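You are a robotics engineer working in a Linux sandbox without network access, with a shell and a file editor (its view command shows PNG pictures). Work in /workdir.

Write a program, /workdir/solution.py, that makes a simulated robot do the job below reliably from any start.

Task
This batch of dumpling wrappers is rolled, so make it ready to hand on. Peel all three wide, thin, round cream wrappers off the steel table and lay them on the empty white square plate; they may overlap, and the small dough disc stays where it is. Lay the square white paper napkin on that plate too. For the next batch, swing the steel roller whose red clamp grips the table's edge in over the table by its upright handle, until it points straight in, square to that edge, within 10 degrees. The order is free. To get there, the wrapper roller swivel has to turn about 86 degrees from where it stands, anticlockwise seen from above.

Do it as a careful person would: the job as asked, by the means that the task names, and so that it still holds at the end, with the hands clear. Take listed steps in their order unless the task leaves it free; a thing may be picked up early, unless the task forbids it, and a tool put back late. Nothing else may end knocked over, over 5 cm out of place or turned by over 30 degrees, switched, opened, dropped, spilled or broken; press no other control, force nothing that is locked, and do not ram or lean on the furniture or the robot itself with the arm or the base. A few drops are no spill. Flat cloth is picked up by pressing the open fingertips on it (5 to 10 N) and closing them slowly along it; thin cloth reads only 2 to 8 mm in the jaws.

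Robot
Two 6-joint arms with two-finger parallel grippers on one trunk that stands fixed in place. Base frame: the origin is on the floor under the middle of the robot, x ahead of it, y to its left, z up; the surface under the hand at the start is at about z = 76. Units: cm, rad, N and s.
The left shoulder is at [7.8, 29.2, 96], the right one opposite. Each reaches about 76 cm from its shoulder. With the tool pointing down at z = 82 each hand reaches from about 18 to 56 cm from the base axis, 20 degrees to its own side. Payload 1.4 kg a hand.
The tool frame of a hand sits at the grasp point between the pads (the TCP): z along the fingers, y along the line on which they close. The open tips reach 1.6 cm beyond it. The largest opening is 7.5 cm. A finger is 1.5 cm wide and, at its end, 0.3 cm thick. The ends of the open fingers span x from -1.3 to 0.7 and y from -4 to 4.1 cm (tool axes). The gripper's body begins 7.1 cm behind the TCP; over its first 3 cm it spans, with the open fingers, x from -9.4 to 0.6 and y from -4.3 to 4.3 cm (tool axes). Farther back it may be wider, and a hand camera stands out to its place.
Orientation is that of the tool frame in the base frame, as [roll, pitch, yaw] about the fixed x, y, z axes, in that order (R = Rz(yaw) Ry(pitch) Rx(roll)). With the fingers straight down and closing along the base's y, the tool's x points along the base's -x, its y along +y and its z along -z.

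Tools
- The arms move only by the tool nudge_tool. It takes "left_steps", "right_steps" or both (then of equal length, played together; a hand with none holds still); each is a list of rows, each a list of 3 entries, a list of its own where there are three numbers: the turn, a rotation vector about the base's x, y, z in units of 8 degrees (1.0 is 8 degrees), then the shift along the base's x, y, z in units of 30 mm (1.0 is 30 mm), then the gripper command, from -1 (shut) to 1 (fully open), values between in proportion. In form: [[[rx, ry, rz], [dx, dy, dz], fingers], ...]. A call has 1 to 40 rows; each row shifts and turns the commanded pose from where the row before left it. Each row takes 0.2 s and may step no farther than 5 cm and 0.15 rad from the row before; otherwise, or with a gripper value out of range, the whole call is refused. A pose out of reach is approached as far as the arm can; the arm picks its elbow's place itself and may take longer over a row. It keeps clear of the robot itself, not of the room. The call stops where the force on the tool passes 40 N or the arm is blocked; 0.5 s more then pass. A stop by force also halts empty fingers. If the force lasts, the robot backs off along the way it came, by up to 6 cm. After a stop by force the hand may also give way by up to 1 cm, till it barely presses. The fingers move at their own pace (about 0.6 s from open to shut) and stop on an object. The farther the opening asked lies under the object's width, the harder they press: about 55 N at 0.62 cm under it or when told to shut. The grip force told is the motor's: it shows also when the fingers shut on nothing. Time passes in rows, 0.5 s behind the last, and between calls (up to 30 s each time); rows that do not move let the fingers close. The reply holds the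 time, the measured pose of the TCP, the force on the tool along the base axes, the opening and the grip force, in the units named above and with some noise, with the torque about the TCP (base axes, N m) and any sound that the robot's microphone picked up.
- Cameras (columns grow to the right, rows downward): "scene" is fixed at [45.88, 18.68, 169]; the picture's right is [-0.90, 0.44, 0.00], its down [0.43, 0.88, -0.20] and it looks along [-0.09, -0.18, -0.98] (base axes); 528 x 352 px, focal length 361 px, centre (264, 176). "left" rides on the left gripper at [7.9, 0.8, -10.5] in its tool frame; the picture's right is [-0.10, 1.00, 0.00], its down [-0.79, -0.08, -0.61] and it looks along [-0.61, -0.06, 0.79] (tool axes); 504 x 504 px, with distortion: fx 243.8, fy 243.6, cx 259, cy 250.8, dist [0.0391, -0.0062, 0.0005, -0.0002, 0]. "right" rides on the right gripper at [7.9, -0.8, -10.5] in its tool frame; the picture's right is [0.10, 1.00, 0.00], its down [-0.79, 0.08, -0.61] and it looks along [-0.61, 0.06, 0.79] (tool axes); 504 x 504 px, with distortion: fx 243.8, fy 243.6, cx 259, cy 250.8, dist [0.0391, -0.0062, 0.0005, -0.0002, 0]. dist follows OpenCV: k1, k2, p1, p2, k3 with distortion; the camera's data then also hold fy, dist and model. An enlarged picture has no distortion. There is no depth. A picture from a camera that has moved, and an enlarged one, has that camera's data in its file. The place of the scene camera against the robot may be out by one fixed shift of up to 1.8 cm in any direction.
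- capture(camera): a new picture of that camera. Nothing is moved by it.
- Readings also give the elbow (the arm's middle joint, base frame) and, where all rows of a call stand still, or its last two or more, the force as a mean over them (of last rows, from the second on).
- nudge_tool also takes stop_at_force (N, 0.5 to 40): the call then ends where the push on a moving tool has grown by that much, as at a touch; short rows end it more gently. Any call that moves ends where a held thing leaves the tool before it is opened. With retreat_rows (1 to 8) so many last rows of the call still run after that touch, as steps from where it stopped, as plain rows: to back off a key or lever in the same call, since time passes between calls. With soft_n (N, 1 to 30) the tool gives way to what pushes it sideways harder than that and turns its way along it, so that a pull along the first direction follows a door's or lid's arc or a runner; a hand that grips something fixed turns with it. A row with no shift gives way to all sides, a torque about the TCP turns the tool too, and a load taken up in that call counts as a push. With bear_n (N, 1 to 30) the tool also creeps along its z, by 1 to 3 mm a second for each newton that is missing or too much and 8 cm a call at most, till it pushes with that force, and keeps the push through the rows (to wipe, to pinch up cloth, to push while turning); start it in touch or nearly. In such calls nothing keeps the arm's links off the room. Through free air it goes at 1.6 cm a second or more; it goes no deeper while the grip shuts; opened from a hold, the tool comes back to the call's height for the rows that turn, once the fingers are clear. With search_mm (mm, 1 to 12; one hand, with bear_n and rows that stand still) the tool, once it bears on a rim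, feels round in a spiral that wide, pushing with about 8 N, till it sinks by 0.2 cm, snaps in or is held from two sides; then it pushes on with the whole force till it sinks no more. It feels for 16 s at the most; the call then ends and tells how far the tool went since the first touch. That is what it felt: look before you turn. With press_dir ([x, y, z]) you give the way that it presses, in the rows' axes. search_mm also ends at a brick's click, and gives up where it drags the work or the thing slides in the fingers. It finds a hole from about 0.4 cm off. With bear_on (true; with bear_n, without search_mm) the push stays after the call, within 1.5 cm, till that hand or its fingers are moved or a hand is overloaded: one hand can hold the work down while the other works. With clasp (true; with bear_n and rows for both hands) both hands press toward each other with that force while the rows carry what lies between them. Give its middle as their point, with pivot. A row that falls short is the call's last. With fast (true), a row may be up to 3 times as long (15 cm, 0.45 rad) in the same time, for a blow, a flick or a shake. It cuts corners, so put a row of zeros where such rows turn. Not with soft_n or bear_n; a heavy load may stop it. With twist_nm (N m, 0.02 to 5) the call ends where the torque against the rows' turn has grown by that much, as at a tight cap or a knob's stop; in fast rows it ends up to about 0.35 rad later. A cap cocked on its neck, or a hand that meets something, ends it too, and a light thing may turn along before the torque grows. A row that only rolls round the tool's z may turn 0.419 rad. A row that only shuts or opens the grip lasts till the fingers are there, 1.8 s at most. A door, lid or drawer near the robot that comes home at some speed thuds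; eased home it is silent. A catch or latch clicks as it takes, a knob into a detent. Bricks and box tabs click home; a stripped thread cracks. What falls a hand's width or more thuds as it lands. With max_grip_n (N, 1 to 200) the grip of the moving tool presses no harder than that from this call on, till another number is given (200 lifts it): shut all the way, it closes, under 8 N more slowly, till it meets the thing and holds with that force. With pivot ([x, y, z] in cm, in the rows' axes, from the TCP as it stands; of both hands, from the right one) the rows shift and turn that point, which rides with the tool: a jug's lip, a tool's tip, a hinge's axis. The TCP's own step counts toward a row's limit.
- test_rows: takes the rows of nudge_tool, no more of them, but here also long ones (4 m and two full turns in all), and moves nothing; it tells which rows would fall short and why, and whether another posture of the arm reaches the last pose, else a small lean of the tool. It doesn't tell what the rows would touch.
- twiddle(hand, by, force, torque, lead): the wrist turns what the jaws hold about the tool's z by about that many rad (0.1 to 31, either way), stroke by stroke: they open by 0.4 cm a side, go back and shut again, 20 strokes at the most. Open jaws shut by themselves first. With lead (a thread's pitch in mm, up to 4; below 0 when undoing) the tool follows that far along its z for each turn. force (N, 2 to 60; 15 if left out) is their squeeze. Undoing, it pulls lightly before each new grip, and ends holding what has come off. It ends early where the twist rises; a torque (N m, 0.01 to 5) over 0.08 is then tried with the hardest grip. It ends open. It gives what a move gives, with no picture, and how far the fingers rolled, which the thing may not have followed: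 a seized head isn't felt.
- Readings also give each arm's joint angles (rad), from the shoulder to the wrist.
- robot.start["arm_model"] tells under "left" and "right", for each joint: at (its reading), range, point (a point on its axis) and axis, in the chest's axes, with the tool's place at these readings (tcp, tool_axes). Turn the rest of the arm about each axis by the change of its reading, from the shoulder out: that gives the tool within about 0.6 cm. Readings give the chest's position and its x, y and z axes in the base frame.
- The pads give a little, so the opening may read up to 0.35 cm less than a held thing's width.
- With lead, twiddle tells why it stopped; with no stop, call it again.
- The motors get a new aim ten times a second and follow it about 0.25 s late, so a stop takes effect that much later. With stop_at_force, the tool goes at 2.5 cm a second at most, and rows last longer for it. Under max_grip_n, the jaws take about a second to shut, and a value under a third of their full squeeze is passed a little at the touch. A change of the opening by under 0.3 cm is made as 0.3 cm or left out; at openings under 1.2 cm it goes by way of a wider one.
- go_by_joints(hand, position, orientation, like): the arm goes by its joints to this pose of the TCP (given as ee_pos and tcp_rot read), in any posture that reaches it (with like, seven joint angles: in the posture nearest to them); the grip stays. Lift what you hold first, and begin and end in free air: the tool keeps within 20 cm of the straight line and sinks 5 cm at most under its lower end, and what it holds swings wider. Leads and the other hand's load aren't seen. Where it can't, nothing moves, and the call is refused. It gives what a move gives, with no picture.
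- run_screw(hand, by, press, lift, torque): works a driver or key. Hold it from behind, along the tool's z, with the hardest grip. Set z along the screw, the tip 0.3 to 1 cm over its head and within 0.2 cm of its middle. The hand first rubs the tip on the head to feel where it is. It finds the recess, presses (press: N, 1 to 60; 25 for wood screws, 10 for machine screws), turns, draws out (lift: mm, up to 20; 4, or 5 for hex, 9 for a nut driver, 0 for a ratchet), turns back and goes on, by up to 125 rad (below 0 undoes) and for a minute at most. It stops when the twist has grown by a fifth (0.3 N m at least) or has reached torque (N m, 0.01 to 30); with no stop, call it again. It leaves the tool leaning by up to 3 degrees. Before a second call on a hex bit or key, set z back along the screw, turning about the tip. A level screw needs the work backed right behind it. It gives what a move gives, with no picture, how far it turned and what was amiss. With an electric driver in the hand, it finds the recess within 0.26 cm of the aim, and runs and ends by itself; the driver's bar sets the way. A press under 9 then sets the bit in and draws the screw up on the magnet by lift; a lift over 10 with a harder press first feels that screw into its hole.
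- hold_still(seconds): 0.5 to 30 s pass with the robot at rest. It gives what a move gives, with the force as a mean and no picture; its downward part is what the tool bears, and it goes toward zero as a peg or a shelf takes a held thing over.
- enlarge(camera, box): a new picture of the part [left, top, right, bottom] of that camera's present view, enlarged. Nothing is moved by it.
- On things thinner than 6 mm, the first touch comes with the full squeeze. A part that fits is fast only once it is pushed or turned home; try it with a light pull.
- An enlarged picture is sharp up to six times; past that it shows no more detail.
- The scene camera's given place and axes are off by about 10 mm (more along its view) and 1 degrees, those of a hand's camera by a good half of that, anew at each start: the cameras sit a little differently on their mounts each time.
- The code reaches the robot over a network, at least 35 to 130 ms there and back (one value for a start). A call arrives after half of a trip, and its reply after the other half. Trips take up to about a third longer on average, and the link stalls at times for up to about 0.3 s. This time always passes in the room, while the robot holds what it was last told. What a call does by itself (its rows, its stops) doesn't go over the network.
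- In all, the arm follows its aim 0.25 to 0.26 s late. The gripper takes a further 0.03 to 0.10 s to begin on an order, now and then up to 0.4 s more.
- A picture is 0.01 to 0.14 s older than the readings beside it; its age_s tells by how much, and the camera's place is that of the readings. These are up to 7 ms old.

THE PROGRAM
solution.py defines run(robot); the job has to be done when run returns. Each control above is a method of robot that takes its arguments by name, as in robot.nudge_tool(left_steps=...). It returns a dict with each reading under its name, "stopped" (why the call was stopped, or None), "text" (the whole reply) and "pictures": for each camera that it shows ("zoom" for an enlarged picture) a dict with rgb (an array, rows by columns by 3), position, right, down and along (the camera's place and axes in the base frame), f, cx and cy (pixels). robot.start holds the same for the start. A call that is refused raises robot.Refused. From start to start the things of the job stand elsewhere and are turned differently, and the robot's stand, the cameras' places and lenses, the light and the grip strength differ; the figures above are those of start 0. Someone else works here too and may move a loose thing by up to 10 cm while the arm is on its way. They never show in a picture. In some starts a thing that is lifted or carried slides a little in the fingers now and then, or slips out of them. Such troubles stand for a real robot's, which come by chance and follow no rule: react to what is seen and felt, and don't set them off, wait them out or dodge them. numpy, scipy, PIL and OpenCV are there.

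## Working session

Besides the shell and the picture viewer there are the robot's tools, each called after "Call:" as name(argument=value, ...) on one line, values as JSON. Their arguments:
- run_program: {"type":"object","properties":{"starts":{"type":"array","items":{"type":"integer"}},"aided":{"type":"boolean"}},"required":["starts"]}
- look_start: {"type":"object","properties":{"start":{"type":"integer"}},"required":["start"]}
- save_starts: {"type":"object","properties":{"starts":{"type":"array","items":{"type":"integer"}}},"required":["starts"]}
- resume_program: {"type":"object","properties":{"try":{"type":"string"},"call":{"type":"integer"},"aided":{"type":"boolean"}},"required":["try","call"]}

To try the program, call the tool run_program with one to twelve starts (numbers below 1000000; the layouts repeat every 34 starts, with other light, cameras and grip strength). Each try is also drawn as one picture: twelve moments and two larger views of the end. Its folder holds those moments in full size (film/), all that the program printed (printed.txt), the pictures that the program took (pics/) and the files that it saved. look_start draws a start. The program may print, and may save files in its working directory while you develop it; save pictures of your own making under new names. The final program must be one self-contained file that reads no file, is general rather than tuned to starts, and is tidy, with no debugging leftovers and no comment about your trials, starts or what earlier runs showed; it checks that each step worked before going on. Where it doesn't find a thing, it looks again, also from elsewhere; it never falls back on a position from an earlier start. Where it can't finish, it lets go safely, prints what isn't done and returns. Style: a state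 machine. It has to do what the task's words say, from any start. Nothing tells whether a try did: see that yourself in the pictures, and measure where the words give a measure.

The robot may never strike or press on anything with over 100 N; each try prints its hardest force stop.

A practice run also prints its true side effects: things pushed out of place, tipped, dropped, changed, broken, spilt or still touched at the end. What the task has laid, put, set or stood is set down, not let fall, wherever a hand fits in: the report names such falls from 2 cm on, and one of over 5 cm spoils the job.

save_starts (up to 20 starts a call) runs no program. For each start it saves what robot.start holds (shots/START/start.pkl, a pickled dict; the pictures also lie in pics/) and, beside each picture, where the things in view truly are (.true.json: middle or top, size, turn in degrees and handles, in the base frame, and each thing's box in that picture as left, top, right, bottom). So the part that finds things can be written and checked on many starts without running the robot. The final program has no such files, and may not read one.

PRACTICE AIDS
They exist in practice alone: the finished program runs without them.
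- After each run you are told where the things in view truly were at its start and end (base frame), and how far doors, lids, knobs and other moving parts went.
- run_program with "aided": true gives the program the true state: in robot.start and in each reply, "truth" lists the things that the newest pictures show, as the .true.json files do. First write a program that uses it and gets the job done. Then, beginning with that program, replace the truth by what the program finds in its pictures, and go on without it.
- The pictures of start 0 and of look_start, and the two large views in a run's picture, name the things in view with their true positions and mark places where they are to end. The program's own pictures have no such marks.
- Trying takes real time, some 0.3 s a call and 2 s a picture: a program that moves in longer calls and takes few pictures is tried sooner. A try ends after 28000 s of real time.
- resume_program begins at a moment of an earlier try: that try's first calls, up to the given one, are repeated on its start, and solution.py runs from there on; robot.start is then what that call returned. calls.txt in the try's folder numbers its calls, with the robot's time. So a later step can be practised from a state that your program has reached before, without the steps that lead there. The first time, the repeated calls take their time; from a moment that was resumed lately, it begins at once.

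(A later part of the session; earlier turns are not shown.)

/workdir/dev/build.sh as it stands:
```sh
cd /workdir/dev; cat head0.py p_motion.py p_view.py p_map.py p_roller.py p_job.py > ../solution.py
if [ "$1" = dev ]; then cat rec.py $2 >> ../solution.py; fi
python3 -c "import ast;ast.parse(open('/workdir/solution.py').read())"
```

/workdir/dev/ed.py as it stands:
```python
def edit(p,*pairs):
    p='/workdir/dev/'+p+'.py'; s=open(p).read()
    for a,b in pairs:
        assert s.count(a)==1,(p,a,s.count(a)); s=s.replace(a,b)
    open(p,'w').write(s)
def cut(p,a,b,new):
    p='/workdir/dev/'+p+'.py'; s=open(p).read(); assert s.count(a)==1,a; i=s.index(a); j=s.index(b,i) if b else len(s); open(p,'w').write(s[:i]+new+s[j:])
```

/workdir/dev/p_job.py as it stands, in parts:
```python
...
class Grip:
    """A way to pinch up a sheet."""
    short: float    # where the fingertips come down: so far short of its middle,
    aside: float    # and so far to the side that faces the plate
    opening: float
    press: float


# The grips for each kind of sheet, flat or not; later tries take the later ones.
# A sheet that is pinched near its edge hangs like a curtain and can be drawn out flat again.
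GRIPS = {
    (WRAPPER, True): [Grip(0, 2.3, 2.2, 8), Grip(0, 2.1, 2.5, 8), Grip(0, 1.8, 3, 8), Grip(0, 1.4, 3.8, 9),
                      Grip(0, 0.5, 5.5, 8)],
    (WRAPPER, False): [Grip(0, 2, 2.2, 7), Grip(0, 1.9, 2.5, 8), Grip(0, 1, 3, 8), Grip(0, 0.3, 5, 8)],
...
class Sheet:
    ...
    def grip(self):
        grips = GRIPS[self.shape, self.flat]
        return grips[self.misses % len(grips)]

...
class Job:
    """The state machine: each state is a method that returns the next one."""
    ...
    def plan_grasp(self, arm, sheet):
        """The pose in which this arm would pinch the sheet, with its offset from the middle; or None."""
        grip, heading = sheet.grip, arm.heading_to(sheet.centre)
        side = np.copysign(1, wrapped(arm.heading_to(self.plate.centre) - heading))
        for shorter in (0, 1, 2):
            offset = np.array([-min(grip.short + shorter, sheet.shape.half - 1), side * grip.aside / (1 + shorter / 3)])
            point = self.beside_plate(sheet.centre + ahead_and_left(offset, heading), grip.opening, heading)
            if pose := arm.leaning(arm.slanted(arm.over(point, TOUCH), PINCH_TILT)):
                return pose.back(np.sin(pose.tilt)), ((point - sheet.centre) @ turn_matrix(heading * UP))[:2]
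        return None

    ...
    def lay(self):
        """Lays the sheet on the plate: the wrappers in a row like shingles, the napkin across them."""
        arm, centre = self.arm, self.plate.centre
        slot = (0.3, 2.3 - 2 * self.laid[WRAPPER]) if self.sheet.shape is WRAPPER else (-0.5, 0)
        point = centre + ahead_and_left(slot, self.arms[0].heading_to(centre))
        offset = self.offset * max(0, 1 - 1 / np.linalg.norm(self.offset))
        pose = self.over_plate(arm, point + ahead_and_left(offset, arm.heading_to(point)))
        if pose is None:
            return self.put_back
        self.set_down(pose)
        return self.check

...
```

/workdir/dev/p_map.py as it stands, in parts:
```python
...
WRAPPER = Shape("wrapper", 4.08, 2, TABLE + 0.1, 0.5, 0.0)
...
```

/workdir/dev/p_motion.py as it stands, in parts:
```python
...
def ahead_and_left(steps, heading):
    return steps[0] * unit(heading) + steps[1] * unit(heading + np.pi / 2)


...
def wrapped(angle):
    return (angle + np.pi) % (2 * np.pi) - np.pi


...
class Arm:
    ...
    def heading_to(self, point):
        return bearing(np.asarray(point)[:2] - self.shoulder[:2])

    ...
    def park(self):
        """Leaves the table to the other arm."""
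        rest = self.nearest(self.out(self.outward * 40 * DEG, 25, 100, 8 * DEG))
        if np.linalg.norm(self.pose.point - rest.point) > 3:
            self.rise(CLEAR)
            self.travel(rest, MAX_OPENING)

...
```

Call:
run_program(starts=[6811,6824,6827,6800,3406,3423,3408,6813,6815,6818], aided=true)

```text
start 6811: the program ran to its end; ended at 192 s after 119 calls; force stops 0; side effects: none; picture: runs/041_start6811/film.png
truly, at the start (base frame, cm): finished dumpling wrapper middle [59.0, 31.0, 76.1], its own corners [[56.2, 33.9, 76.1], [56.2, 28.3, 76.1], [61.9, 28.0, 76.1], [61.8, 33.7, 76.1]], 100% lying open; plate of wrappers middle [43.7, 14.3, 77.0], turned 84.0 degrees; finished dumpling wrapper middle [47.0, 31.0, 76.1], its own corners [[44.1, 33.9, 76.1], [44.2, 28.2, 76.1], [50.0, 28.0, 76.1], [49.9, 33.9, 76.1]], 100% lying open; finished dumpling wrapper middle [65.0, 19.0, 76.1], its own corners [[62.2, 22.0, 76.1], [61.9, 16.1, 76.1], [68.1, 16.5, 76.1], [68.0, 21.8, 76.1]], 100% lying open; paper napkin middle [65.0, 2.0, 76.1], its own corners [[58.9, 5.5, 76.0], [60.9, -3.7, 76.0], [70.5, -1.9, 76.0], [68.7, 7.4, 76.1]], 100% lying open; wrapper roller swivel middle [37.6, -12.1, 78.1], turned to 0.0 degrees (shut 0.0, open 360.0); wrapper roller middle [39.0, -25.6, 78.0], turned to 0.0 degrees (shut 0.0, open 360.0); wrapper roller handle middle [40.8, -38.0, 81.7], turned to -0.0 degrees (shut 0.0, open 30.0); dough disc middle [45.0, -4.0, 76.5]; dough piece middle [70.2, -17.9, 77.2]; dough piece middle [71.5, -15.3, 77.3]; dough piece middle [75.8, -16.7, 77.1]; dough piece middle [74.9, -11.8, 77.2]; dough piece middle [77.9, -18.8, 77.1]
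truly, at the end (base frame, cm): finished dumpling wrapper middle [58.7, 32.8, 76.5], its own corners [[57.2, 33.1, 76.2], [55.6, 31.4, 76.1], [60.0, 34.9, 76.1], [62.0, 33.9, 77.1]], 54% lying open; plate of wrappers middle [43.7, 14.3, 77.0], turned 84.0 degrees; finished dumpling wrapper middle [46.5, 33.3, 76.5], its own corners [[43.3, 34.7, 76.1], [44.1, 33.1, 76.1], [49.6, 31.3, 76.1], [49.0, 35.4, 76.1]], 75% lying open; finished dumpling wrapper middle [64.7, 21.4, 76.2], its own corners [[62.0, 24.0, 76.1], [61.6, 19.0, 76.1], [67.8, 19.2, 76.1], [67.5, 23.6, 76.1]], 93% lying open; paper napkin middle [65.0, 2.0, 76.1], its own corners [[58.9, 5.5, 76.0], [60.9, -3.7, 76.0], [70.5, -1.9, 76.0], [68.7, 7.4, 76.1]], 100% lying open; wrapper roller swivel middle [37.6, -12.1, 78.1], turned to 0.0 degrees (shut 0.0, open 360.0); dough piece middle [77.0, 20.8, 77.1]; dough piece middle [72.9, 9.9, 77.2]; dough piece middle [78.3, 23.7, 77.2]; dough piece middle [80.0, 20.0, 77.2]; dough piece middle [78.2, 9.6, 77.2]; dough piece middle [80.3, 12.1, 77.3]; dough piece middle [82.9, 11.0, 77.1]; dough piece middle [76.1, 3.1, 77.2]; dough piece middle [79.1, 4.9, 77.2]; dough piece middle [82.6, 8.0, 77.1]
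truly, parts that move: wrapper roller swivel turns from 0 (shut) to 360 (open) degrees: 0 at the start, 0 to 0 on the way, 0 at the end; wrapper roller turns from 0 (shut) to 360 (open) degrees: 0 at the start, 0 to 0 on the way, 0 at the end; wrapper roller handle turns from 0 (shut) to 30 (open) degrees: -0 at the start, -0 to -0 on the way, -0 at the end

start 6824: the program ran to its end; ended at 229 s after 148 calls; force stops 0; side effects: none; picture: runs/041_start6824/film.png
truly, at the start (base frame, cm): finished dumpling wrapper middle [19.8, 70.7, 76.1], its own corners [[15.7, 70.8, 76.1], [19.7, 66.9, 76.1], [23.9, 70.7, 76.1], [19.8, 74.7, 76.1]], 100% lying open; plate of wrappers middle [23.1, 47.6, 77.0], turned 20.0 degrees; finished dumpling wrapper middle [11.3, 62.2, 76.1], its own corners [[7.1, 62.2, 76.1], [11.3, 58.3, 76.1], [15.5, 62.2, 76.1], [11.3, 66.3, 76.1]], 100% lying open; finished dumpling wrapper middle [32.5, 66.5, 76.1], its own corners [[28.4, 66.6, 76.1], [32.4, 62.3, 76.1], [36.5, 66.9, 76.1], [32.6, 70.6, 76.1]], 100% lying open; paper napkin middle [44.5, 54.5, 76.1], its own corners [[37.7, 52.6, 76.0], [45.7, 47.5, 76.0], [51.2, 55.6, 76.0], [43.3, 60.9, 76.1]], 100% lying open; wrapper roller swivel middle [35.2, 25.1, 78.1], turned to 0.0 degrees (shut 0.0, open 360.0); dough disc middle [34.6, 36.0, 76.5]; wrapper roller middle [45.7, 16.6, 78.0], turned to 0.0 degrees (shut 0.0, open 360.0); dough piece middle [44.5, 65.6, 77.2]; wrapper roller handle middle [55.8, 9.1, 81.7], turned to -0.0 degrees (shut 0.0, open 30.0); dough piece middle [51.6, 63.0, 77.2]; dough piece middle [54.9, 61.5, 77.2]; dough piece middle [61.4, 46.9, 77.3]; dough piece middle [62.3, 44.1, 77.2]; dough piece middle [61.2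, 51.7, 77.2]; dough piece middle [48.5, 69.1, 77.2]
truly, at the end (base frame, cm): finished dumpling wrapper middle [18.3, 70.3, 76.2], its own corners [[14.7, 68.9, 76.1], [19.6, 66.8, 76.1], [22.0, 71.9, 76.1], [16.9, 73.9, 76.4]], 100% lying open; plate of wrappers middle [23.1, 47.6, 77.0], turned 20.0 degrees; finished dumpling wrapper middle [10.1, 63.3, 76.2], its own corners [[6.9, 61.3, 76.1], [11.8, 59.9, 76.1], [13.8, 65.3, 76.1], [8.2, 66.8, 76.1]], 100% lying open; finished dumpling wrapper middle [30.3, 66.8, 76.4], its own corners [[28.1, 65.6, 76.1], [30.1, 62.8, 76.8], [33.8, 67.6, 76.4], [30.2, 70.9, 76.4]], 78% lying open; paper napkin middle [44.5, 54.5, 76.1], its own corners [[37.7, 52.6, 76.0], [45.7, 47.5, 76.0], [51.2, 55.6, 76.0], [43.3, 60.9, 76.1]], 100% lying open; wrapper roller swivel middle [35.2, 25.1, 78.1], turned to 0.0 degrees (shut 0.0, open 360.0); dough piece middle [39.7, 76.3, 77.1]; dough piece middle [38.5, 79.2, 77.2]; dough piece middle [44.5, 65.6, 77.2]; dough piece middle [42.4, 77.8, 77.2]; dough disc middle [34.6, 36.0, 76.5]; dough piece middle [48.5, 69.1, 77.2]; dough piece middle [48.1, 72.4, 77.3]; plastic dough scraper middle [-21.2, 92.0, 76.8], turned -33.0 degrees; dough piece middle [51.6, 63.0, 77.2]; dough piece middle [49.7, 76.4, 77.3]
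truly, parts that move: wrapper roller swivel turns from 0 (shut) to 360 (open) degrees: 0 at the start, 0 to 0 on the way, 0 at the end; wrapper roller turns from 0 (shut) to 360 (open) degrees: 0 at the start, 0 to 0 on the way, 0 at the end; wrapper roller handle turns from 0 (shut) to 30 (open) degrees: -0 at the start, -0 to -0 on the way, -0 at the end

start 6827: the program crashed; ended at 142 s after 96 calls; force stops 0; side effects: none; picture: runs/041_start6827/film.png
truly, at the start (base frame, cm): finished dumpling wrapper middle [23.3, 60.1, 76.1], its own corners [[19.3, 60.2, 76.1], [23.3, 56.2, 76.1], [27.5, 60.0, 76.1], [23.4, 64.1, 76.1]], 100% lying open; plate of wrappers middle [26.6, 33.4, 77.0], turned 139.0 degrees; finished dumpling wrapper middle [14.8, 51.6, 76.1], its own corners [[10.7, 51.6, 76.1], [14.8, 47.7, 76.1], [19.1, 51.6, 76.1], [14.8, 55.7, 76.1]], 100% lying open; finished dumpling wrapper middle [36.1, 55.9, 76.1], its own corners [[32.0, 56.0, 76.1], [35.9, 51.7, 76.1], [40.0, 56.3, 76.1], [36.2, 60.0, 76.1]], 100% lying open; paper napkin middle [48.1, 43.9, 76.1], its own corners [[41.3, 42.0, 76.0], [49.2, 36.9, 76.0], [54.7, 45.0, 76.0], [46.9, 50.3, 76.1]], 100% lying open; wrapper roller swivel middle [38.7, 14.5, 78.1], turned to 0.0 degrees (shut 0.0, open 360.0); dough disc middle [38.2, 25.4, 76.5]; wrapper roller middle [49.2, 6.0, 78.0], turned to 0.0 degrees (shut 0.0, open 360.0); dough piece middle [48.0, 55.0, 77.2]; wrapper roller handle middle [59.3, -1.5, 81.7], turned to -0.0 degrees (shut 0.0, open 30.0); dough piece middle [43.3, 65.7, 77.1]; dough piece middle [42.1, 68.6, 77.2]; dough piece middle [58.5, 50.9, 77.2]; dough piece middle [51.7, 61.8, 77.3]; dough piece middle [45.9, 67.2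, 77.2]; dough piece middle [54.4, 62.9, 77.1]
truly, at the end (base frame, cm): finished dumpling wrapper middle [21.5, 60.3, 76.2], its own corners [[17.8, 60.5, 76.7], [21.3, 56.5, 76.1], [25.6, 60.3, 76.1], [21.5, 64.3, 76.2]], 100% lying open; plate of wrappers middle [26.6, 33.4, 77.0], turned 139.0 degrees; finished dumpling wrapper middle [14.8, 51.6, 76.1], its own corners [[10.7, 51.6, 76.1], [14.8, 47.7, 76.1], [19.1, 51.6, 76.1], [14.8, 55.7, 76.1]], 100% lying open; finished dumpling wrapper middle [33.3, 57.7, 76.2], its own corners [[29.4, 57.5, 76.8], [33.5, 53.6, 76.1], [37.1, 58.7, 76.1], [33.0, 61.7, 76.9]], 100% lying open; paper napkin middle [48.1, 43.9, 76.1], its own corners [[41.3, 42.0, 76.0], [49.2, 36.9, 76.0], [54.7, 45.0, 76.0], [46.9, 50.3, 76.1]], 100% lying open; wrapper roller swivel middle [38.7, 14.5, 78.1], turned to 0.0 degrees (shut 0.0, open 360.0); dough piece middle [48.0, 55.0, 77.2]; dough disc middle [38.2, 25.4, 76.5]; dough piece middle [52.0, 58.5, 77.2]; dough piece middle [51.7, 61.8, 77.3]; dough piece middle [53.2, 65.8, 77.3]; dough piece middle [54.4, 62.9, 77.1]; dough piece middle [56.0, 55.8, 77.2]; dough piece middle [56.3, 60.6, 77.1]; dough piece middle [57.9, 58.2, 77.3]
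truly, parts that move: wrapper roller swivel turns from 0 (shut) to 360 (open) degrees: 0 at the start, 0 to 0 on the way, 0 at the end; wrapper roller turns from 0 (shut) to 360 (open) degrees: 0 at the start, 0 to 0 on the way, 0 at the end; wrapper roller handle turns from 0 (shut) to 30 (open) degrees: -0 at the start, -0 to -0 on the way, -0 at the end
Traceback (most recent call last):
  File "solution.py", line 1487, in run
    g=arm.leaning(replace(arm.over(f.centre,TOUCH),tilt=20*DEG)); arm.follow([g.moved(2*UP)],5.5,dwell=1); arm.follow([g],step=.7); arm.follow([g],press=8,dwell=1); arm.find_level(g,8); arm.follow([g.moved(4*UP)]); say('WRAPPER',c,'level',arm.level_roll/DEG)
                                                                              ^^^^^^^
AttributeError: 'NoneType' object has no attribute 'moved'

start 6800: the program ran to its end; ended at 177 s after 119 calls; force stops 0; side effects: none; picture: runs/041_start6800/film.png
truly, at the start (base frame, cm): finished dumpling wrapper middle [59.0, 31.0, 76.1], its own corners [[56.2, 33.9, 76.1], [56.2, 28.3, 76.1], [61.9, 28.0, 76.1], [61.8, 33.7, 76.1]], 100% lying open; plate of wrappers middle [46.2, 14.0, 77.0], turned -4.0 degrees; finished dumpling wrapper middle [47.0, 31.0, 76.1], its own corners [[44.1, 33.9, 76.1], [44.2, 28.2, 76.1], [50.0, 28.0, 76.1], [49.9, 33.9, 76.1]], 100% lying open; finished dumpling wrapper middle [65.0, 19.0, 76.1], its own corners [[62.2, 22.0, 76.1], [61.9, 16.1, 76.1], [68.1, 16.5, 76.1], [68.0, 21.8, 76.1]], 100% lying open; paper napkin middle [65.0, 2.0, 76.1], its own corners [[58.9, 5.5, 76.0], [60.9, -3.7, 76.0], [70.5, -1.9, 76.0], [68.7, 7.4, 76.1]], 100% lying open; wrapper roller swivel middle [37.6, -12.1, 78.1], turned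 to 0.0 degrees (shut 0.0, open 360.0); wrapper roller middle [39.0, -25.6, 78.0], turned to 0.0 degrees (shut 0.0, open 360.0); wrapper roller handle middle [40.8, -38.0, 81.7], turned to -0.0 degrees (shut 0.0, open 30.0); dough disc middle [45.0, -4.0, 76.5]; dough piece middle [70.2, -17.9, 77.2]; dough piece middle [71.5, -15.3, 77.3]; dough piece middle [75.8, -16.7, 77.1]; dough piece middle [74.9, -11.8, 77.2]; dough piece middle [77.2, -22.4, 77.2]; dough piece middle [77.9, -18.8, 77.1]
truly, at the end (base frame, cm): finished dumpling wrapper middle [58.7, 33.2, 76.3], its own corners [[57.1, 35.8, 76.1], [55.5, 31.4, 76.1], [61.1, 30.2, 76.1], [61.8, 35.5, 76.7]], 92% lying open; plate of wrappers middle [46.2, 14.0, 77.0], turned -4.0 degrees; finished dumpling wrapper middle [46.4, 32.4, 76.4], its own corners [[42.9, 32.3, 76.1], [44.3, 33.5, 76.1], [49.8, 31.6, 76.1], [47.7, 29.5, 76.6]], 73% lying open; finished dumpling wrapper middle [64.8, 21.3, 76.5], its own corners [[62.2, 23.4, 76.2], [63.0, 22.6, 76.1], [67.2, 18.2, 76.6], [67.4, 21.2, 76.1]], 58% lying open; paper napkin middle [65.0, 2.0, 76.1], its own corners [[58.9, 5.5, 76.0], [60.9, -3.7, 76.0], [70.5, -1.9, 76.0], [68.7, 7.4, 76.1]], 100% lying open; wrapper roller swivel middle [37.6, -12.1, 78.1], turned to 0.0 degrees (shut 0.0, open 360.0); dough piece middle [77.0, 20.8, 77.1]; dough piece middle [72.9, 9.9, 77.2]; dough piece middle [78.3, 23.7, 77.2]; dough piece middle [80.0, 20.0, 77.2]; dough piece middle [78.2, 9.6, 77.2]; dough piece middle [80.3, 12.1, 77.3]; dough piece middle [84.2, 13.9, 77.3]; dough piece middle [82.9, 11.0, 77.1]; dough piece middle [76.1, 3.1, 77.2]; dough piece middle [79.1, 4.9, 77.2]
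truly, parts that move: wrapper roller swivel turns from 0 (shut) to 360 (open) degrees: 0 at the start, 0 to 0 on the way, 0 at the end; wrapper roller turns from 0 (shut) to 360 (open) degrees: 0 at the start, 0 to 0 on the way, 0 at the end; wrapper roller handle turns from 0 (shut) to 30 (open) degrees: -0 at the start, -0 to -0 on the way, -0 at the end

start 3406: the program ran to its end; ended at 177 s after 118 calls; force stops 0; side effects: none; picture: runs/041_start3406/film.png
truly, at the start (base frame, cm): finished dumpling wrapper middle [59.0, 36.0, 76.1], its own corners [[56.2, 38.9, 76.1], [56.2, 33.3, 76.1], [61.9, 33.0, 76.1], [61.8, 38.7, 76.1]], 100% lying open; plate of wrappers middle [46.4, 18.3, 77.0], turned -169.0 degrees; finished dumpling wrapper middle [47.0, 36.0, 76.1], its own corners [[44.1, 38.9, 76.1], [44.2, 33.2, 76.1], [50.0, 33.0, 76.1], [49.9, 38.9, 76.1]], 100% lying open; finished dumpling wrapper middle [65.0, 24.0, 76.1], its own corners [[62.2, 27.0, 76.1], [61.9, 21.1, 76.1], [68.1, 21.5, 76.1], [68.0, 26.8, 76.1]], 100% lying open; paper napkin middle [65.0, 7.0, 76.1], its own corners [[58.9, 10.5, 76.0], [60.9, 1.3, 76.0], [70.5, 3.1, 76.0], [68.7, 12.4, 76.1]], 100% lying open; wrapper roller swivel middle [37.6, -7.1, 78.1], turned to 0.0 degrees (shut 0.0, open 360.0); dough disc middle [45.0, 1.0, 76.5]; wrapper roller middle [39.0, -20.6, 78.0], turned to 0.0 degrees (shut 0.0, open 360.0); wrapper roller handle middle [40.8, -33.0, 81.7], turned to -0.0 degrees (shut 0.0, open 30.0); dough piece middle [72.9, 14.9, 77.2]; dough piece middle [76.1, 8.1, 77.2]; dough piece middle [78.2, 14.6, 77.2]
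truly, at the end (base frame, cm): finished dumpling wrapper middle [57.9, 38.0, 76.2], its own corners [[56.0, 41.2, 76.9], [54.6, 36.1, 76.1], [60.1, 34.6, 76.1], [61.1, 40.2, 76.1]], 100% lying open; plate of wrappers middle [46.4, 18.3, 77.0], turned -169.0 degrees; finished dumpling wrapper middle [46.2, 37.5, 76.3], its own corners [[42.8, 39.3, 76.3], [43.9, 34.4, 76.1], [49.7, 35.3, 76.1], [48.4, 40.5, 76.2]], 100% lying open; finished dumpling wrapper middle [64.2, 24.8, 76.7], its own corners [[61.7, 26.8, 76.6], [61.1, 24.8, 76.1], [66.9, 22.5, 76.1], [67.3, 26.0, 76.1]], 67% lying open; paper napkin middle [65.0, 7.0, 76.1], its own corners [[58.9, 10.5, 76.0], [60.9, 1.3, 76.0], [70.5, 3.1, 76.0], [68.7, 12.4, 76.1]], 100% lying open; wrapper roller swivel middle [37.6, -7.1, 78.1], turned to 0.0 degrees (shut 0.0, open 360.0); dough piece middle [77.0, 25.8, 77.1]; dough piece middle [72.9, 14.9, 77.2]; dough piece middle [78.3, 28.7, 77.2]; dough piece middle [80.0, 25.0, 77.2]; dough piece middle [78.2, 14.6, 77.2]; dough piece middle [80.3, 17.1, 77.3]; dough piece middle [76.1, 8.1, 77.2]; dough piece middle [82.9, 16.0, 77.1]; dough piece middle [84.2, 18.9, 77.3]; dough piece middle [79.1, 9.9, 77.2]
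truly, parts that move: wrapper roller swivel turns from 0 (shut) to 360 (open) degrees: 0 at the start, 0 to 0 on the way, 0 at the end; wrapper roller turns from 0 (shut) to 360 (open) degrees: 0 at the start, 0 to 0 on the way, 0 at the end; wrapper roller handle turns from 0 (shut) to 30 (open) degrees: -0 at the start, -0 to -0 on the way, -0 at the end

start 3423: the program ran to its end; ended at 186 s after 121 calls; force stops 0; side effects: none; picture: runs/041_start3423/film.png
truly, at the start (base frame, cm): finished dumpling wrapper middle [23.3, 67.2, 76.1], its own corners [[19.3, 67.2, 76.1], [23.3, 63.3, 76.1], [27.5, 67.1, 76.1], [23.4, 71.1, 76.1]], 100% lying open; plate of wrappers middle [25.5, 41.4, 77.0], turned -129.0 degrees; finished dumpling wrapper middle [14.8, 58.7, 76.1], its own corners [[10.7, 58.7, 76.1], [14.8, 54.7, 76.1], [19.1, 58.7, 76.1], [14.8, 62.7, 76.1]], 100% lying open; finished dumpling wrapper middle [36.1, 62.9, 76.1], its own corners [[32.0, 63.1, 76.1], [35.9, 58.7, 76.1], [40.0, 63.4, 76.1], [36.2, 67.1, 76.1]], 100% lying open; paper napkin middle [48.1, 51.0, 76.1], its own corners [[41.3, 49.1, 76.0], [49.2, 44.0, 76.0], [54.7, 52.1, 76.0], [46.9, 57.3, 76.1]], 100% lying open; wrapper roller swivel middle [38.7, 21.6, 78.1], turned to 0.0 degrees (shut 0.0, open 360.0); dough disc middle [38.2, 32.5, 76.5]; dough piece middle [48.0, 62.1, 77.2]; wrapper roller middle [49.2, 13.1, 78.0], turned to 0.0 degrees (shut 0.0, open 360.0); dough piece middle [55.2, 59.5, 77.2]; dough piece middle [52.0, 65.6, 77.2]; dough piece middle [43.3, 72.8, 77.1]; dough piece middle [58.5, 57.9, 77.2]; dough piece middle [56.0, 62.9, 77.2]; wrapper roller handle middle [59.3, 5.5, 81.7], turned to -0.0 degrees (shut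 0.0, open 30.0); dough piece middle [51.7, 68.9, 77.3]
truly, at the end (base frame, cm): finished dumpling wrapper middle [22.0, 66.9, 76.3], its own corners [[19.2, 66.5, 76.3], [21.9, 63.2, 76.1], [25.8, 67.3, 76.1], [21.6, 70.7, 76.9]], 91% lying open; plate of wrappers middle [25.5, 41.4, 77.0], turned -129.0 degrees; finished dumpling wrapper middle [14.5, 60.0, 76.1], its own corners [[11.3, 57.6, 76.2], [16.9, 56.9, 76.1], [17.8, 62.7, 76.1], [12.0, 63.1, 76.1]], 100% lying open; finished dumpling wrapper middle [34.2, 63.2, 76.2], its own corners [[30.8, 62.9, 76.1], [33.6, 59.2, 76.1], [37.9, 63.6, 76.1], [34.4, 67.2, 76.2]], 97% lying open; paper napkin middle [48.1, 51.0, 76.1], its own corners [[41.3, 49.1, 76.0], [49.2, 44.0, 76.0], [54.7, 52.1, 76.0], [46.9, 57.3, 76.1]], 100% lying open; wrapper roller swivel middle [38.7, 21.6, 78.1], turned to 0.0 degrees (shut 0.0, open 360.0); dough piece middle [43.3, 72.8, 77.1]; dough piece middle [42.1, 75.7, 77.2]; dough piece middle [48.0, 62.1, 77.2]; dough piece middle [45.9, 74.3, 77.2]; dough disc middle [38.2, 32.5, 76.5]; dough piece middle [52.0, 65.6, 77.2]; dough piece middle [51.7, 68.9, 77.3]; plastic dough scraper middle [-17.7, 88.4, 76.8], turned -33.0 degrees; dough piece middle [55.2, 59.5, 77.2]; dough piece middle [53.2, 72.9, 77.3]
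truly, parts that move: wrapper roller swivel turns from 0 (shut) to 360 (open) degrees: 0 at the start, 0 to 0 on the way, 0 at the end; wrapper roller turns from 0 (shut) to 360 (open) degrees: 0 at the start, 0 to 0 on the way, 0 at the end; wrapper roller handle turns from 0 (shut) to 30 (open) degrees: -0 at the start, -0 to -0 on the way, -0 at the end

start 3408: the program ran to its end; ended at 179 s after 120 calls; force stops 0; side effects: none; picture: runs/041_start3408/film.png
truly, at the start (base frame, cm): finished dumpling wrapper middle [59.0, 36.0, 76.1], its own corners [[56.2, 38.9, 76.1], [56.2, 33.3, 76.1], [61.9, 33.0, 76.1], [61.8, 38.7, 76.1]], 100% lying open; plate of wrappers middle [45.7, 16.8, 77.0], turned -140.0 degrees; finished dumpling wrapper middle [47.0, 36.0, 76.1], its own corners [[44.1, 38.9, 76.1], [44.2, 33.2, 76.1], [50.0, 33.0, 76.1], [49.9, 38.9, 76.1]], 100% lying open; finished dumpling wrapper middle [65.0, 24.0, 76.1], its own corners [[62.2, 27.0, 76.1], [61.9, 21.1, 76.1], [68.1, 21.5, 76.1], [68.0, 26.8, 76.1]], 100% lying open; paper napkin middle [65.0, 7.0, 76.1], its own corners [[58.9, 10.5, 76.0], [60.9, 1.3, 76.0], [70.5, 3.1, 76.0], [68.7, 12.4, 76.1]], 100% lying open; wrapper roller swivel middle [37.6, -7.1, 78.1], turned to 0.0 degrees (shut 0.0, open 360.0); dough disc middle [45.0, 1.0, 76.5]; wrapper roller middle [39.0, -20.6, 78.0], turned to 0.0 degrees (shut 0.0, open 360.0); wrapper roller handle middle [40.8, -33.0, 81.7], turned to -0.0 degrees (shut 0.0, open 30.0); dough piece middle [72.9, 14.9, 77.2]; dough piece middle [76.1, 8.1, 77.2]
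truly, at the end (base frame, cm): finished dumpling wrapper middle [58.4, 38.7, 76.2], its own corners [[56.4, 41.7, 77.1], [55.1, 36.7, 76.1], [60.6, 35.3, 76.1], [61.6, 40.9, 76.2]], 100% lying open; plate of wrappers middle [45.7, 16.8, 77.0], turned -140.0 degrees; finished dumpling wrapper middle [46.5, 38.4, 76.1], its own corners [[43.2, 40.6, 76.6], [44.3, 35.2, 76.1], [50.0, 36.2, 76.1], [48.6, 41.8, 76.1]], 100% lying open; finished dumpling wrapper middle [64.9, 26.7, 76.4], its own corners [[62.0, 29.2, 76.1], [62.1, 24.3, 76.4], [68.1, 24.6, 76.7], [67.6, 27.7, 76.1]], 81% lying open; paper napkin middle [65.0, 7.0, 76.1], its own corners [[58.9, 10.5, 76.0], [60.9, 1.3, 76.0], [70.5, 3.1, 76.0], [68.7, 12.4, 76.1]], 100% lying open; wrapper roller swivel middle [37.6, -7.1, 78.1], turned to 0.0 degrees (shut 0.0, open 360.0); dough piece middle [77.0, 25.8, 77.1]; dough piece middle [72.9, 14.9, 77.2]; dough piece middle [78.3, 28.7, 77.2]; dough piece middle [80.0, 25.0, 77.2]; dough piece middle [78.2, 14.6, 77.2]; dough piece middle [80.3, 17.1, 77.3]; dough piece middle [84.2, 18.9, 77.3]; dough piece middle [82.9, 16.0, 77.1]; dough piece middle [76.1, 8.1, 77.2]; dough piece middle [79.1, 9.9, 77.2]
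truly, parts that move: wrapper roller swivel turns from 0 (shut) to 360 (open) degrees: 0 at the start, 0 to 0 on the way, 0 at the end; wrapper roller turns from 0 (shut) to 360 (open) degrees: 0 at the start, 0 to 0 on the way, 0 at the end; wrapper roller handle turns from 0 (shut) to 30 (open) degrees: -0 at the start, -0 to -0 on the way, -0 at the end

start 6813: the program ran to its end; ended at 186 s after 119 calls; force stops 0; side effects: none; picture: runs/041_start6813/film.png
truly, at the start (base frame, cm): finished dumpling wrapper middle [59.0, 31.0, 76.1], its own corners [[56.2, 33.9, 76.1], [56.2, 28.3, 76.1], [61.9, 28.0, 76.1], [61.8, 33.7, 76.1]], 100% lying open; plate of wrappers middle [46.2, 13.2, 77.0], turned 70.0 degrees; finished dumpling wrapper middle [47.0, 31.0, 76.1], its own corners [[44.1, 33.9, 76.1], [44.2, 28.2, 76.1], [50.0, 28.0, 76.1], [49.9, 33.9, 76.1]], 100% lying open; finished dumpling wrapper middle [65.0, 19.0, 76.1], its own corners [[62.2, 22.0, 76.1], [61.9, 16.1, 76.1], [68.1, 16.5, 76.1], [68.0, 21.8, 76.1]], 100% lying open; paper napkin middle [65.0, 2.0, 76.1], its own corners [[58.9, 5.5, 76.0], [60.9, -3.7, 76.0], [70.5, -1.9, 76.0], [68.7, 7.4, 76.1]], 100% lying open; wrapper roller swivel middle [37.6, -12.1, 78.1], turned to 0.0 degrees (shut 0.0, open 360.0); wrapper roller handle middle [40.8, -38.0, 81.7], turned to -0.0 degrees (shut 0.0, open 30.0); wrapper roller middle [39.0, -25.6, 78.0], turned to 0.0 degrees (shut 0.0, open 360.0); dough disc middle [45.0, -4.0, 76.5]; dough piece middle [70.2, -17.9, 77.2]; dough piece middle [71.5, -15.3, 77.3]; dough piece middle [77.2, -22.4, 77.2]; dough piece middle [75.8, -16.7, 77.1]; dough piece middle [74.9, -11.8, 77.2]; dough piece middle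 [77.9, -18.8, 77.1]; dough piece middle [72.9, 9.9, 77.2]
truly, at the end (base frame, cm): finished dumpling wrapper middle [58.2, 32.5, 76.4], its own corners [[56.5, 34.9, 76.4], [55.1, 30.6, 76.2], [60.6, 29.6, 76.2], [60.9, 34.6, 76.7]], 86% lying open; plate of wrappers middle [46.2, 13.2, 77.0], turned 70.0 degrees; finished dumpling wrapper middle [46.2, 32.6, 76.2], its own corners [[43.8, 35.9, 76.4], [43.1, 30.4, 76.1], [48.8, 29.3, 76.1], [49.1, 35.0, 76.1]], 100% lying open; finished dumpling wrapper middle [64.9, 20.5, 76.7], its own corners [[62.7, 22.4, 76.5], [61.8, 21.2, 76.1], [67.7, 19.5, 76.1], [68.1, 20.8, 76.5]], 56% lying open; paper napkin middle [65.0, 2.0, 76.1], its own corners [[58.9, 5.5, 76.0], [60.9, -3.7, 76.0], [70.5, -1.9, 76.0], [68.7, 7.4, 76.1]], 100% lying open; wrapper roller swivel middle [37.6, -12.1, 78.1], turned to 0.0 degrees (shut 0.0, open 360.0); dough piece middle [77.0, 20.8, 77.1]; dough piece middle [72.9, 9.9, 77.2]; dough piece middle [78.3, 23.7, 77.2]; dough piece middle [80.0, 20.0, 77.2]; dough piece middle [78.2, 9.6, 77.2]; dough piece middle [80.3, 12.1, 77.3]; dough piece middle [84.2, 13.9, 77.3]; dough piece middle [82.9, 11.0, 77.1]; dough piece middle [76.1, 3.1, 77.2]; dough piece middle [79.1, 4.9, 77.2]
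truly, parts that move: wrapper roller swivel turns from 0 (shut) to 360 (open) degrees: 0 at the start, 0 to 0 on the way, 0 at the end; wrapper roller handle turns from 0 (shut) to 30 (open) degrees: -0 at the start, -0 to -0 on the way, -0 at the end; wrapper roller turns from 0 (shut) to 360 (open) degrees: 0 at the start, 0 to 0 on the way, 0 at the end

start 6815: the program ran to its end; ended at 177 s after 117 calls; force stops 0; side effects: none; picture: runs/041_start6815/film.png
truly, at the start (base frame, cm): finished dumpling wrapper middle [59.0, 31.0, 76.1], its own corners [[56.2, 33.9, 76.1], [56.2, 28.3, 76.1], [61.9, 28.0, 76.1], [61.8, 33.7, 76.1]], 100% lying open; plate of wrappers middle [46.7, 15.0, 77.0], turned -85.0 degrees; finished dumpling wrapper middle [47.0, 31.0, 76.1], its own corners [[44.1, 33.9, 76.1], [44.2, 28.2, 76.1], [50.0, 28.0, 76.1], [49.9, 33.9, 76.1]], 100% lying open; finished dumpling wrapper middle [65.0, 19.0, 76.1], its own corners [[62.2, 22.0, 76.1], [61.9, 16.1, 76.1], [68.1, 16.5, 76.1], [68.0, 21.8, 76.1]], 100% lying open; paper napkin middle [65.0, 2.0, 76.1], its own corners [[58.9, 5.5, 76.0], [60.9, -3.7, 76.0], [70.5, -1.9, 76.0], [68.7, 7.4, 76.1]], 100% lying open; wrapper roller swivel middle [37.6, -12.1, 78.1], turned to 0.0 degrees (shut 0.0, open 360.0); wrapper roller middle [39.0, -25.6, 78.0], turned to 0.0 degrees (shut 0.0, open 360.0); wrapper roller handle middle [40.8, -38.0, 81.7], turned to -0.0 degrees (shut 0.0, open 30.0); dough disc middle [45.0, -4.0, 76.5]; dough piece middle [70.2, -17.9, 77.2]
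truly, at the end (base frame, cm): finished dumpling wrapper middle [58.4, 32.5, 76.5], its own corners [[56.1, 35.0, 77.3], [55.6, 30.0, 76.7], [60.7, 30.8, 76.1], [61.3, 34.7, 76.3]], 86% lying open; plate of wrappers middle [46.7, 15.0, 77.0], turned -85.0 degrees; finished dumpling wrapper middle [46.1, 32.3, 76.4], its own corners [[43.2, 34.1, 77.2], [43.6, 31.3, 76.1], [49.3, 31.1, 76.1], [48.4, 34.7, 76.1]], 70% lying open; finished dumpling wrapper middle [65.1, 21.2, 76.3], its own corners [[63.1, 24.4, 77.5], [61.5, 19.4, 76.1], [67.6, 18.3, 76.1], [68.3, 23.1, 76.8]], 95% lying open; paper napkin middle [65.0, 2.0, 76.1], its own corners [[58.9, 5.5, 76.0], [60.9, -3.7, 76.0], [70.5, -1.9, 76.0], [68.7, 7.4, 76.1]], 100% lying open; wrapper roller swivel middle [37.6, -12.1, 78.1], turned to 0.0 degrees (shut 0.0, open 360.0); dough piece middle [77.0, 20.8, 77.1]; dough piece middle [72.9, 9.9, 77.2]; dough piece middle [78.3, 23.7, 77.2]; dough piece middle [80.0, 20.0, 77.2]; dough piece middle [78.2, 9.6, 77.2]; dough piece middle [80.3, 12.1, 77.3]; dough piece middle [82.9, 11.0, 77.1]; dough piece middle [76.1, 3.1, 77.2]; dough piece middle [79.1, 4.9, 77.2]; dough piece middle [82.6, 8.0, 77.1]
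truly, parts that move: wrapper roller swivel turns from 0 (shut) to 360 (open) degrees: 0 at the start, 0 to 0 on the way, 0 at the end; wrapper roller turns from 0 (shut) to 360 (open) degrees: 0 at the start, 0 to 0 on the way, 0 at the end; wrapper roller handle turns from 0 (shut) to 30 (open) degrees: -0 at the start, -0 to -0 on the way, -0 at the end

start 6818: the program ran to its end; ended at 191 s after 130 calls; force stops 0; side effects: none; picture: runs/041_start6818/film.png
truly, at the start (base frame, cm): finished dumpling wrapper middle [19.8, 70.7, 76.1], its own corners [[15.8, 70.8, 76.1], [19.8, 66.8, 76.1], [23.9, 70.7, 76.1], [19.9, 74.7, 76.1]], 100% lying open; plate of wrappers middle [22.9, 49.4, 77.0], turned -139.0 degrees; finished dumpling wrapper middle [11.3, 62.2, 76.1], its own corners [[7.2, 62.2, 76.1], [11.3, 58.3, 76.1], [15.6, 62.2, 76.1], [11.3, 66.3, 76.1]], 100% lying open; finished dumpling wrapper middle [32.5, 66.5, 76.1], its own corners [[28.4, 66.6, 76.1], [32.4, 62.3, 76.1], [36.5, 66.9, 76.1], [32.6, 70.6, 76.1]], 100% lying open; paper napkin middle [44.5, 54.5, 76.1], its own corners [[37.8, 52.6, 76.0], [45.7, 47.5, 76.0], [51.2, 55.6, 76.0], [43.3, 60.9, 76.1]], 100% lying open; wrapper roller swivel middle [35.2, 25.1, 78.1], turned to 0.0 degrees (shut 0.0, open 360.0); dough disc middle [34.6, 36.0, 76.5]; wrapper roller middle [45.7, 16.6, 78.0], turned to 0.0 degrees (shut 0.0, open 360.0); wrapper roller handle middle [55.8, 9.1, 81.7], turned to -0.0 degrees (shut 0.0, open 30.0)
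truly, at the end (base frame, cm): finished dumpling wrapper middle [18.2, 70.1, 76.2], its own corners [[14.7, 71.1, 76.8], [17.0, 66.5, 76.1], [22.1, 68.9, 76.1], [19.2, 73.9, 76.1]], 100% lying open; plate of wrappers middle [22.9, 49.4, 77.0], turned -139.0 degrees; finished dumpling wrapper middle [9.3, 62.5, 76.3], its own corners [[7.0, 59.8, 76.1], [9.8, 59.9, 76.1], [11.2, 65.5, 76.1], [7.4, 65.4, 76.1]], 82% lying open; finished dumpling wrapper middle [30.4, 67.3, 76.4], its own corners [[28.3, 66.2, 76.1], [29.9, 63.3, 76.9], [34.0, 67.8, 76.4], [30.6, 71.3, 76.3]], 78% lying open; paper napkin middle [44.5, 54.5, 76.1], its own corners [[37.8, 52.6, 76.0], [45.7, 47.5, 76.0], [51.2, 55.6, 76.0], [43.3, 60.9, 76.1]], 100% lying open; wrapper roller swivel middle [35.2, 25.1, 78.1], turned to 0.0 degrees (shut 0.0, open 360.0); dough piece middle [39.7, 76.3, 77.1]; dough piece middle [38.6, 79.2, 77.2]; dough piece middle [44.5, 65.6, 77.2]; dough disc middle [34.6, 36.0, 76.5]; dough piece middle [42.4, 77.8, 77.2]; dough piece middle [48.5, 69.1, 77.2]; dough piece middle [48.2, 72.4, 77.3]; plastic dough scraper middle [-21.2, 92.0, 76.8], turned -33.0 degrees; dough piece middle [51.6, 63.0, 77.2]; dough piece middle [52.4, 66.5, 77.2]
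truly, parts that move: wrapper roller swivel turns from 0 (shut) to 360 (open) degrees: 0 at the start, 0 to 0 on the way, 0 at the end; wrapper roller turns from 0 (shut) to 360 (open) degrees: 0 at the start, 0 to 0 on the way, 0 at the end; wrapper roller handle turns from 0 (shut) to 30 (open) degrees: -0 at the start, -0 to -0 on the way, -0 at the end
```

```bash
cd /workdir; for d in runs/041*; do echo $d; grep -v "^   \|^survey" $d/out.txt | sed 's/WRAPPER.*level/W/; s/ 20 / /' | cut -c1-90 | awk '/^W/{printf "\n"; next}{printf "%s ;; ", $0}'; echo; done
```

```text
runs/041_start3406

3.0 12 fast 1.8 | HIT top 1.4 sh 0.8 F13 M0.02 r82.3 w0.30 ;; 
3.2 8 step 3.1 | HIT top 1.1 sh 0.7 F8 M-0.10 r82.0 w0.30 ;; 
3.0 12 fast 1.8 | HIT top 1.6 sh 0.6 F12 M-0.01 r82.8 w0.30 ;; 
runs/041_start3408

3.2 8 step 3.1 | HIT top 0.8 sh 0.9 F8 M-0.08 r82.1 w0.20 ;; 
3.2 8 step 3.1 | HIT top 1.2 sh 0.9 F8 M-0.07 r82.1 w0.27 ;; 
4.5 8 step 2.45 | HIT top 2.0 sh 0.9 F8 M-0.17 r83.1 w0.27 ;; 
runs/041_start3423

4.5 8 step 2.45 | HIT top 1.4 sh 0.6 F12 M-0.19 r81.7 w0.32 ;; 
4.5 8 step 2.45 | HIT top 1.7 sh 0.5 F12 M-0.15 r81.9 w0.27 ;; 
4.5 8 step 2.45 | HIT top 0.3 sh 0.5 F17 M-0.21 r81.6 w0.65 ;; 
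runs/041_start6800

4.5 8 step 2.45 | HIT top 0.4 sh 0.7 F9 M-0.15 r82.6 w0.39 ;; 
4.5 8 step 2.45 | HIT top 1.5 sh 0.7 F8 M-0.18 r82.8 w0.30 ;; 
4.5 8 step 2.45 | HIT top 1.8 sh 0.7 F8 M-0.08 r82.3 w0.33 ;; 
runs/041_start6811

4.5 8 step 2.45 | HIT top 0.9 sh 1.1 F8 M-0.09 r82.3 w0.30 ;; 
4.5 8 step 2.45 | HIT top 1.4 sh 0.6 F8 M-0.15 r82.7 w0.27 ;; 
4.5 8 step 2.45 | HIT top 1.7 sh 0.6 F8 M-0.12 r82.9 w0.30 ;; 
runs/041_start6813

4.5 8 step 2.45 | HIT top 2.2 sh 0.8 F10 M-0.21 r82.9 w0.37 ;; 
4.5 8 step 2.45 | HIT top 1.6 sh 0.7 F9 M-0.11 r82.7 w0.31 ;; 
3.0 12 fast 1.8 | HIT top 1.4 sh 0.6 F12 M0.01 r82.7 w0.31 ;; 
runs/041_start6815

3.0 12 fast 1.8 | HIT top 1.5 sh 0.8 F14 M0.12 r82.5 w0.31 ;; 
4.5 8 step 2.45 | HIT top 1.8 sh 0.7 F8 M-0.12 r82.6 w0.28 ;; 
4.5 8 step 2.45 | HIT top 1.9 sh 1.0 F8 M-0.09 r82.5 w0.28 ;; 
runs/041_start6818

3.2 8 step 3.1 | HIT top 1.5 sh 0.8 F10 M-0.23 r82.2 w0.26 ;; 
4.5 8 step 2.45 | HIT top 1.7 sh 0.5 F10 M-0.17 r82.8 w0.26 ;; 
3.0 12 fast 1.8 | miss top 0.0 sh 0.6 F17 M-0.07 r76.1 w-0.13 ;; 3.0 12 fast 1.8 | HIT top 1.1 sh 0.7 F16 M-0.05 r81.9 w0.30 ;; 
runs/041_start6824

3.0 12 fast 1.8 | miss top 0.8 sh 0.5 F15 M0.01 r0.1 w0.00 ;; 3.0 12 fast 1.8 | HIT top 1.0 sh 0.3 F16 M-0.01 r81.3 w0.24 ;; 
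4.5 8 step 2.45 | HIT top 1.7 sh 0.3 F10 M-0.22 r82.3 w0.31 ;; 
3.0 12 fast 1.8 | miss top 0.0 sh 0.6 F20 M-0.07 r76.1 w-0.22 ;; 3.0 12 fast 1.8 | miss top 1.1 sh 0.2 F18 M-0.18 r76.5 w-0.07 ;; 3.0 12 fast 1.8 | HIT top 1.4 sh -0.1 F17 M-0.22 r81.1 w0.24 ;; 
runs/041_start6827

3.2 8 step 3.1 | HIT top 0.8 sh 0.8 F12 M-0.16 r82.0 w0.26 ;; 
3.2 8 step 3.1 | HIT top 1.3 sh 0.6 F9 M-0.10 r82.6 w0.26 ;; 
```

```bash
cd /workdir/dev
cp p_job.py p_job_v3.py; cat > /tmp/e.py <<'EOF'
from ed import *
edit('p_job',
('''    aside: float    # and so far to the side that faces the plate
''','''    aside: float    # and so far to its side, away from the plate
'''),
('''# A sheet that is pinched near its edge hangs like a curtain and can be drawn out flat again.
''','''# A sheet that is pinched near its edge hangs like a curtain and can be drawn out flat again.
# On flat dough the fingertips may only slide, so one of them stands just beyond the rim and pushes it up.
'''),
('''[Grip(0, 2.3, 2.2, 8), Grip(0, 2.1, 2.5, 8), Grip(0, 1.8, 3, 8), Grip(0, 1.4, 3.8, 9),
                      Grip(0, 0.5, 5.5, 8)],''','''[Grip(0, 3.1, 3.3, 8), Grip(0, 2.9, 4, 8), Grip(0, 2.3, 4.5, 8), Grip(0, 1.8, 3, 9),
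                      Grip(0, 2.5, 5.5, 8)],'''),
('''        side = np.copysign(1, wrapped(arm.heading_to(self.plate.centre) - heading))
''','''        aside = np.copysign(grip.aside, wrapped(heading - arm.heading_to(self.plate.centre)))
'''),
('''side * grip.aside / (1 + shorter / 3)])''','''aside * (1 - shorter ** 2 / 24)])'''),
('''        slot = (0.3, 2.3 - 2 * self.laid[WRAPPER]) if self.sheet.shape is WRAPPER else (-0.5, 0)
        point = centre + ahead_and_left(slot, self.arms[0].heading_to(centre))
''','''        in_row = np.sign(self.offset[1]) * (2 * self.laid[WRAPPER] - 2.3)
        slot = (0.3, in_row) if self.sheet.shape is WRAPPER else (-0.5, 0)
        point = centre + ahead_and_left(slot, arm.heading_to(centre))
'''))
EOF
PYTHONPATH=. python3 /tmp/e.py; cat > x10.py <<'EOF'

_choose=Job.choose
def choose(self):
    if self.laid[WRAPPER]==3 or self.count[WRAPPER]>9: self.arm.park(); return self.report
    return _choose(self)
choose.__name__='choose'; Job.choose=choose
EOF
sh build.sh dev x10.py
```

```text
(no output)
```

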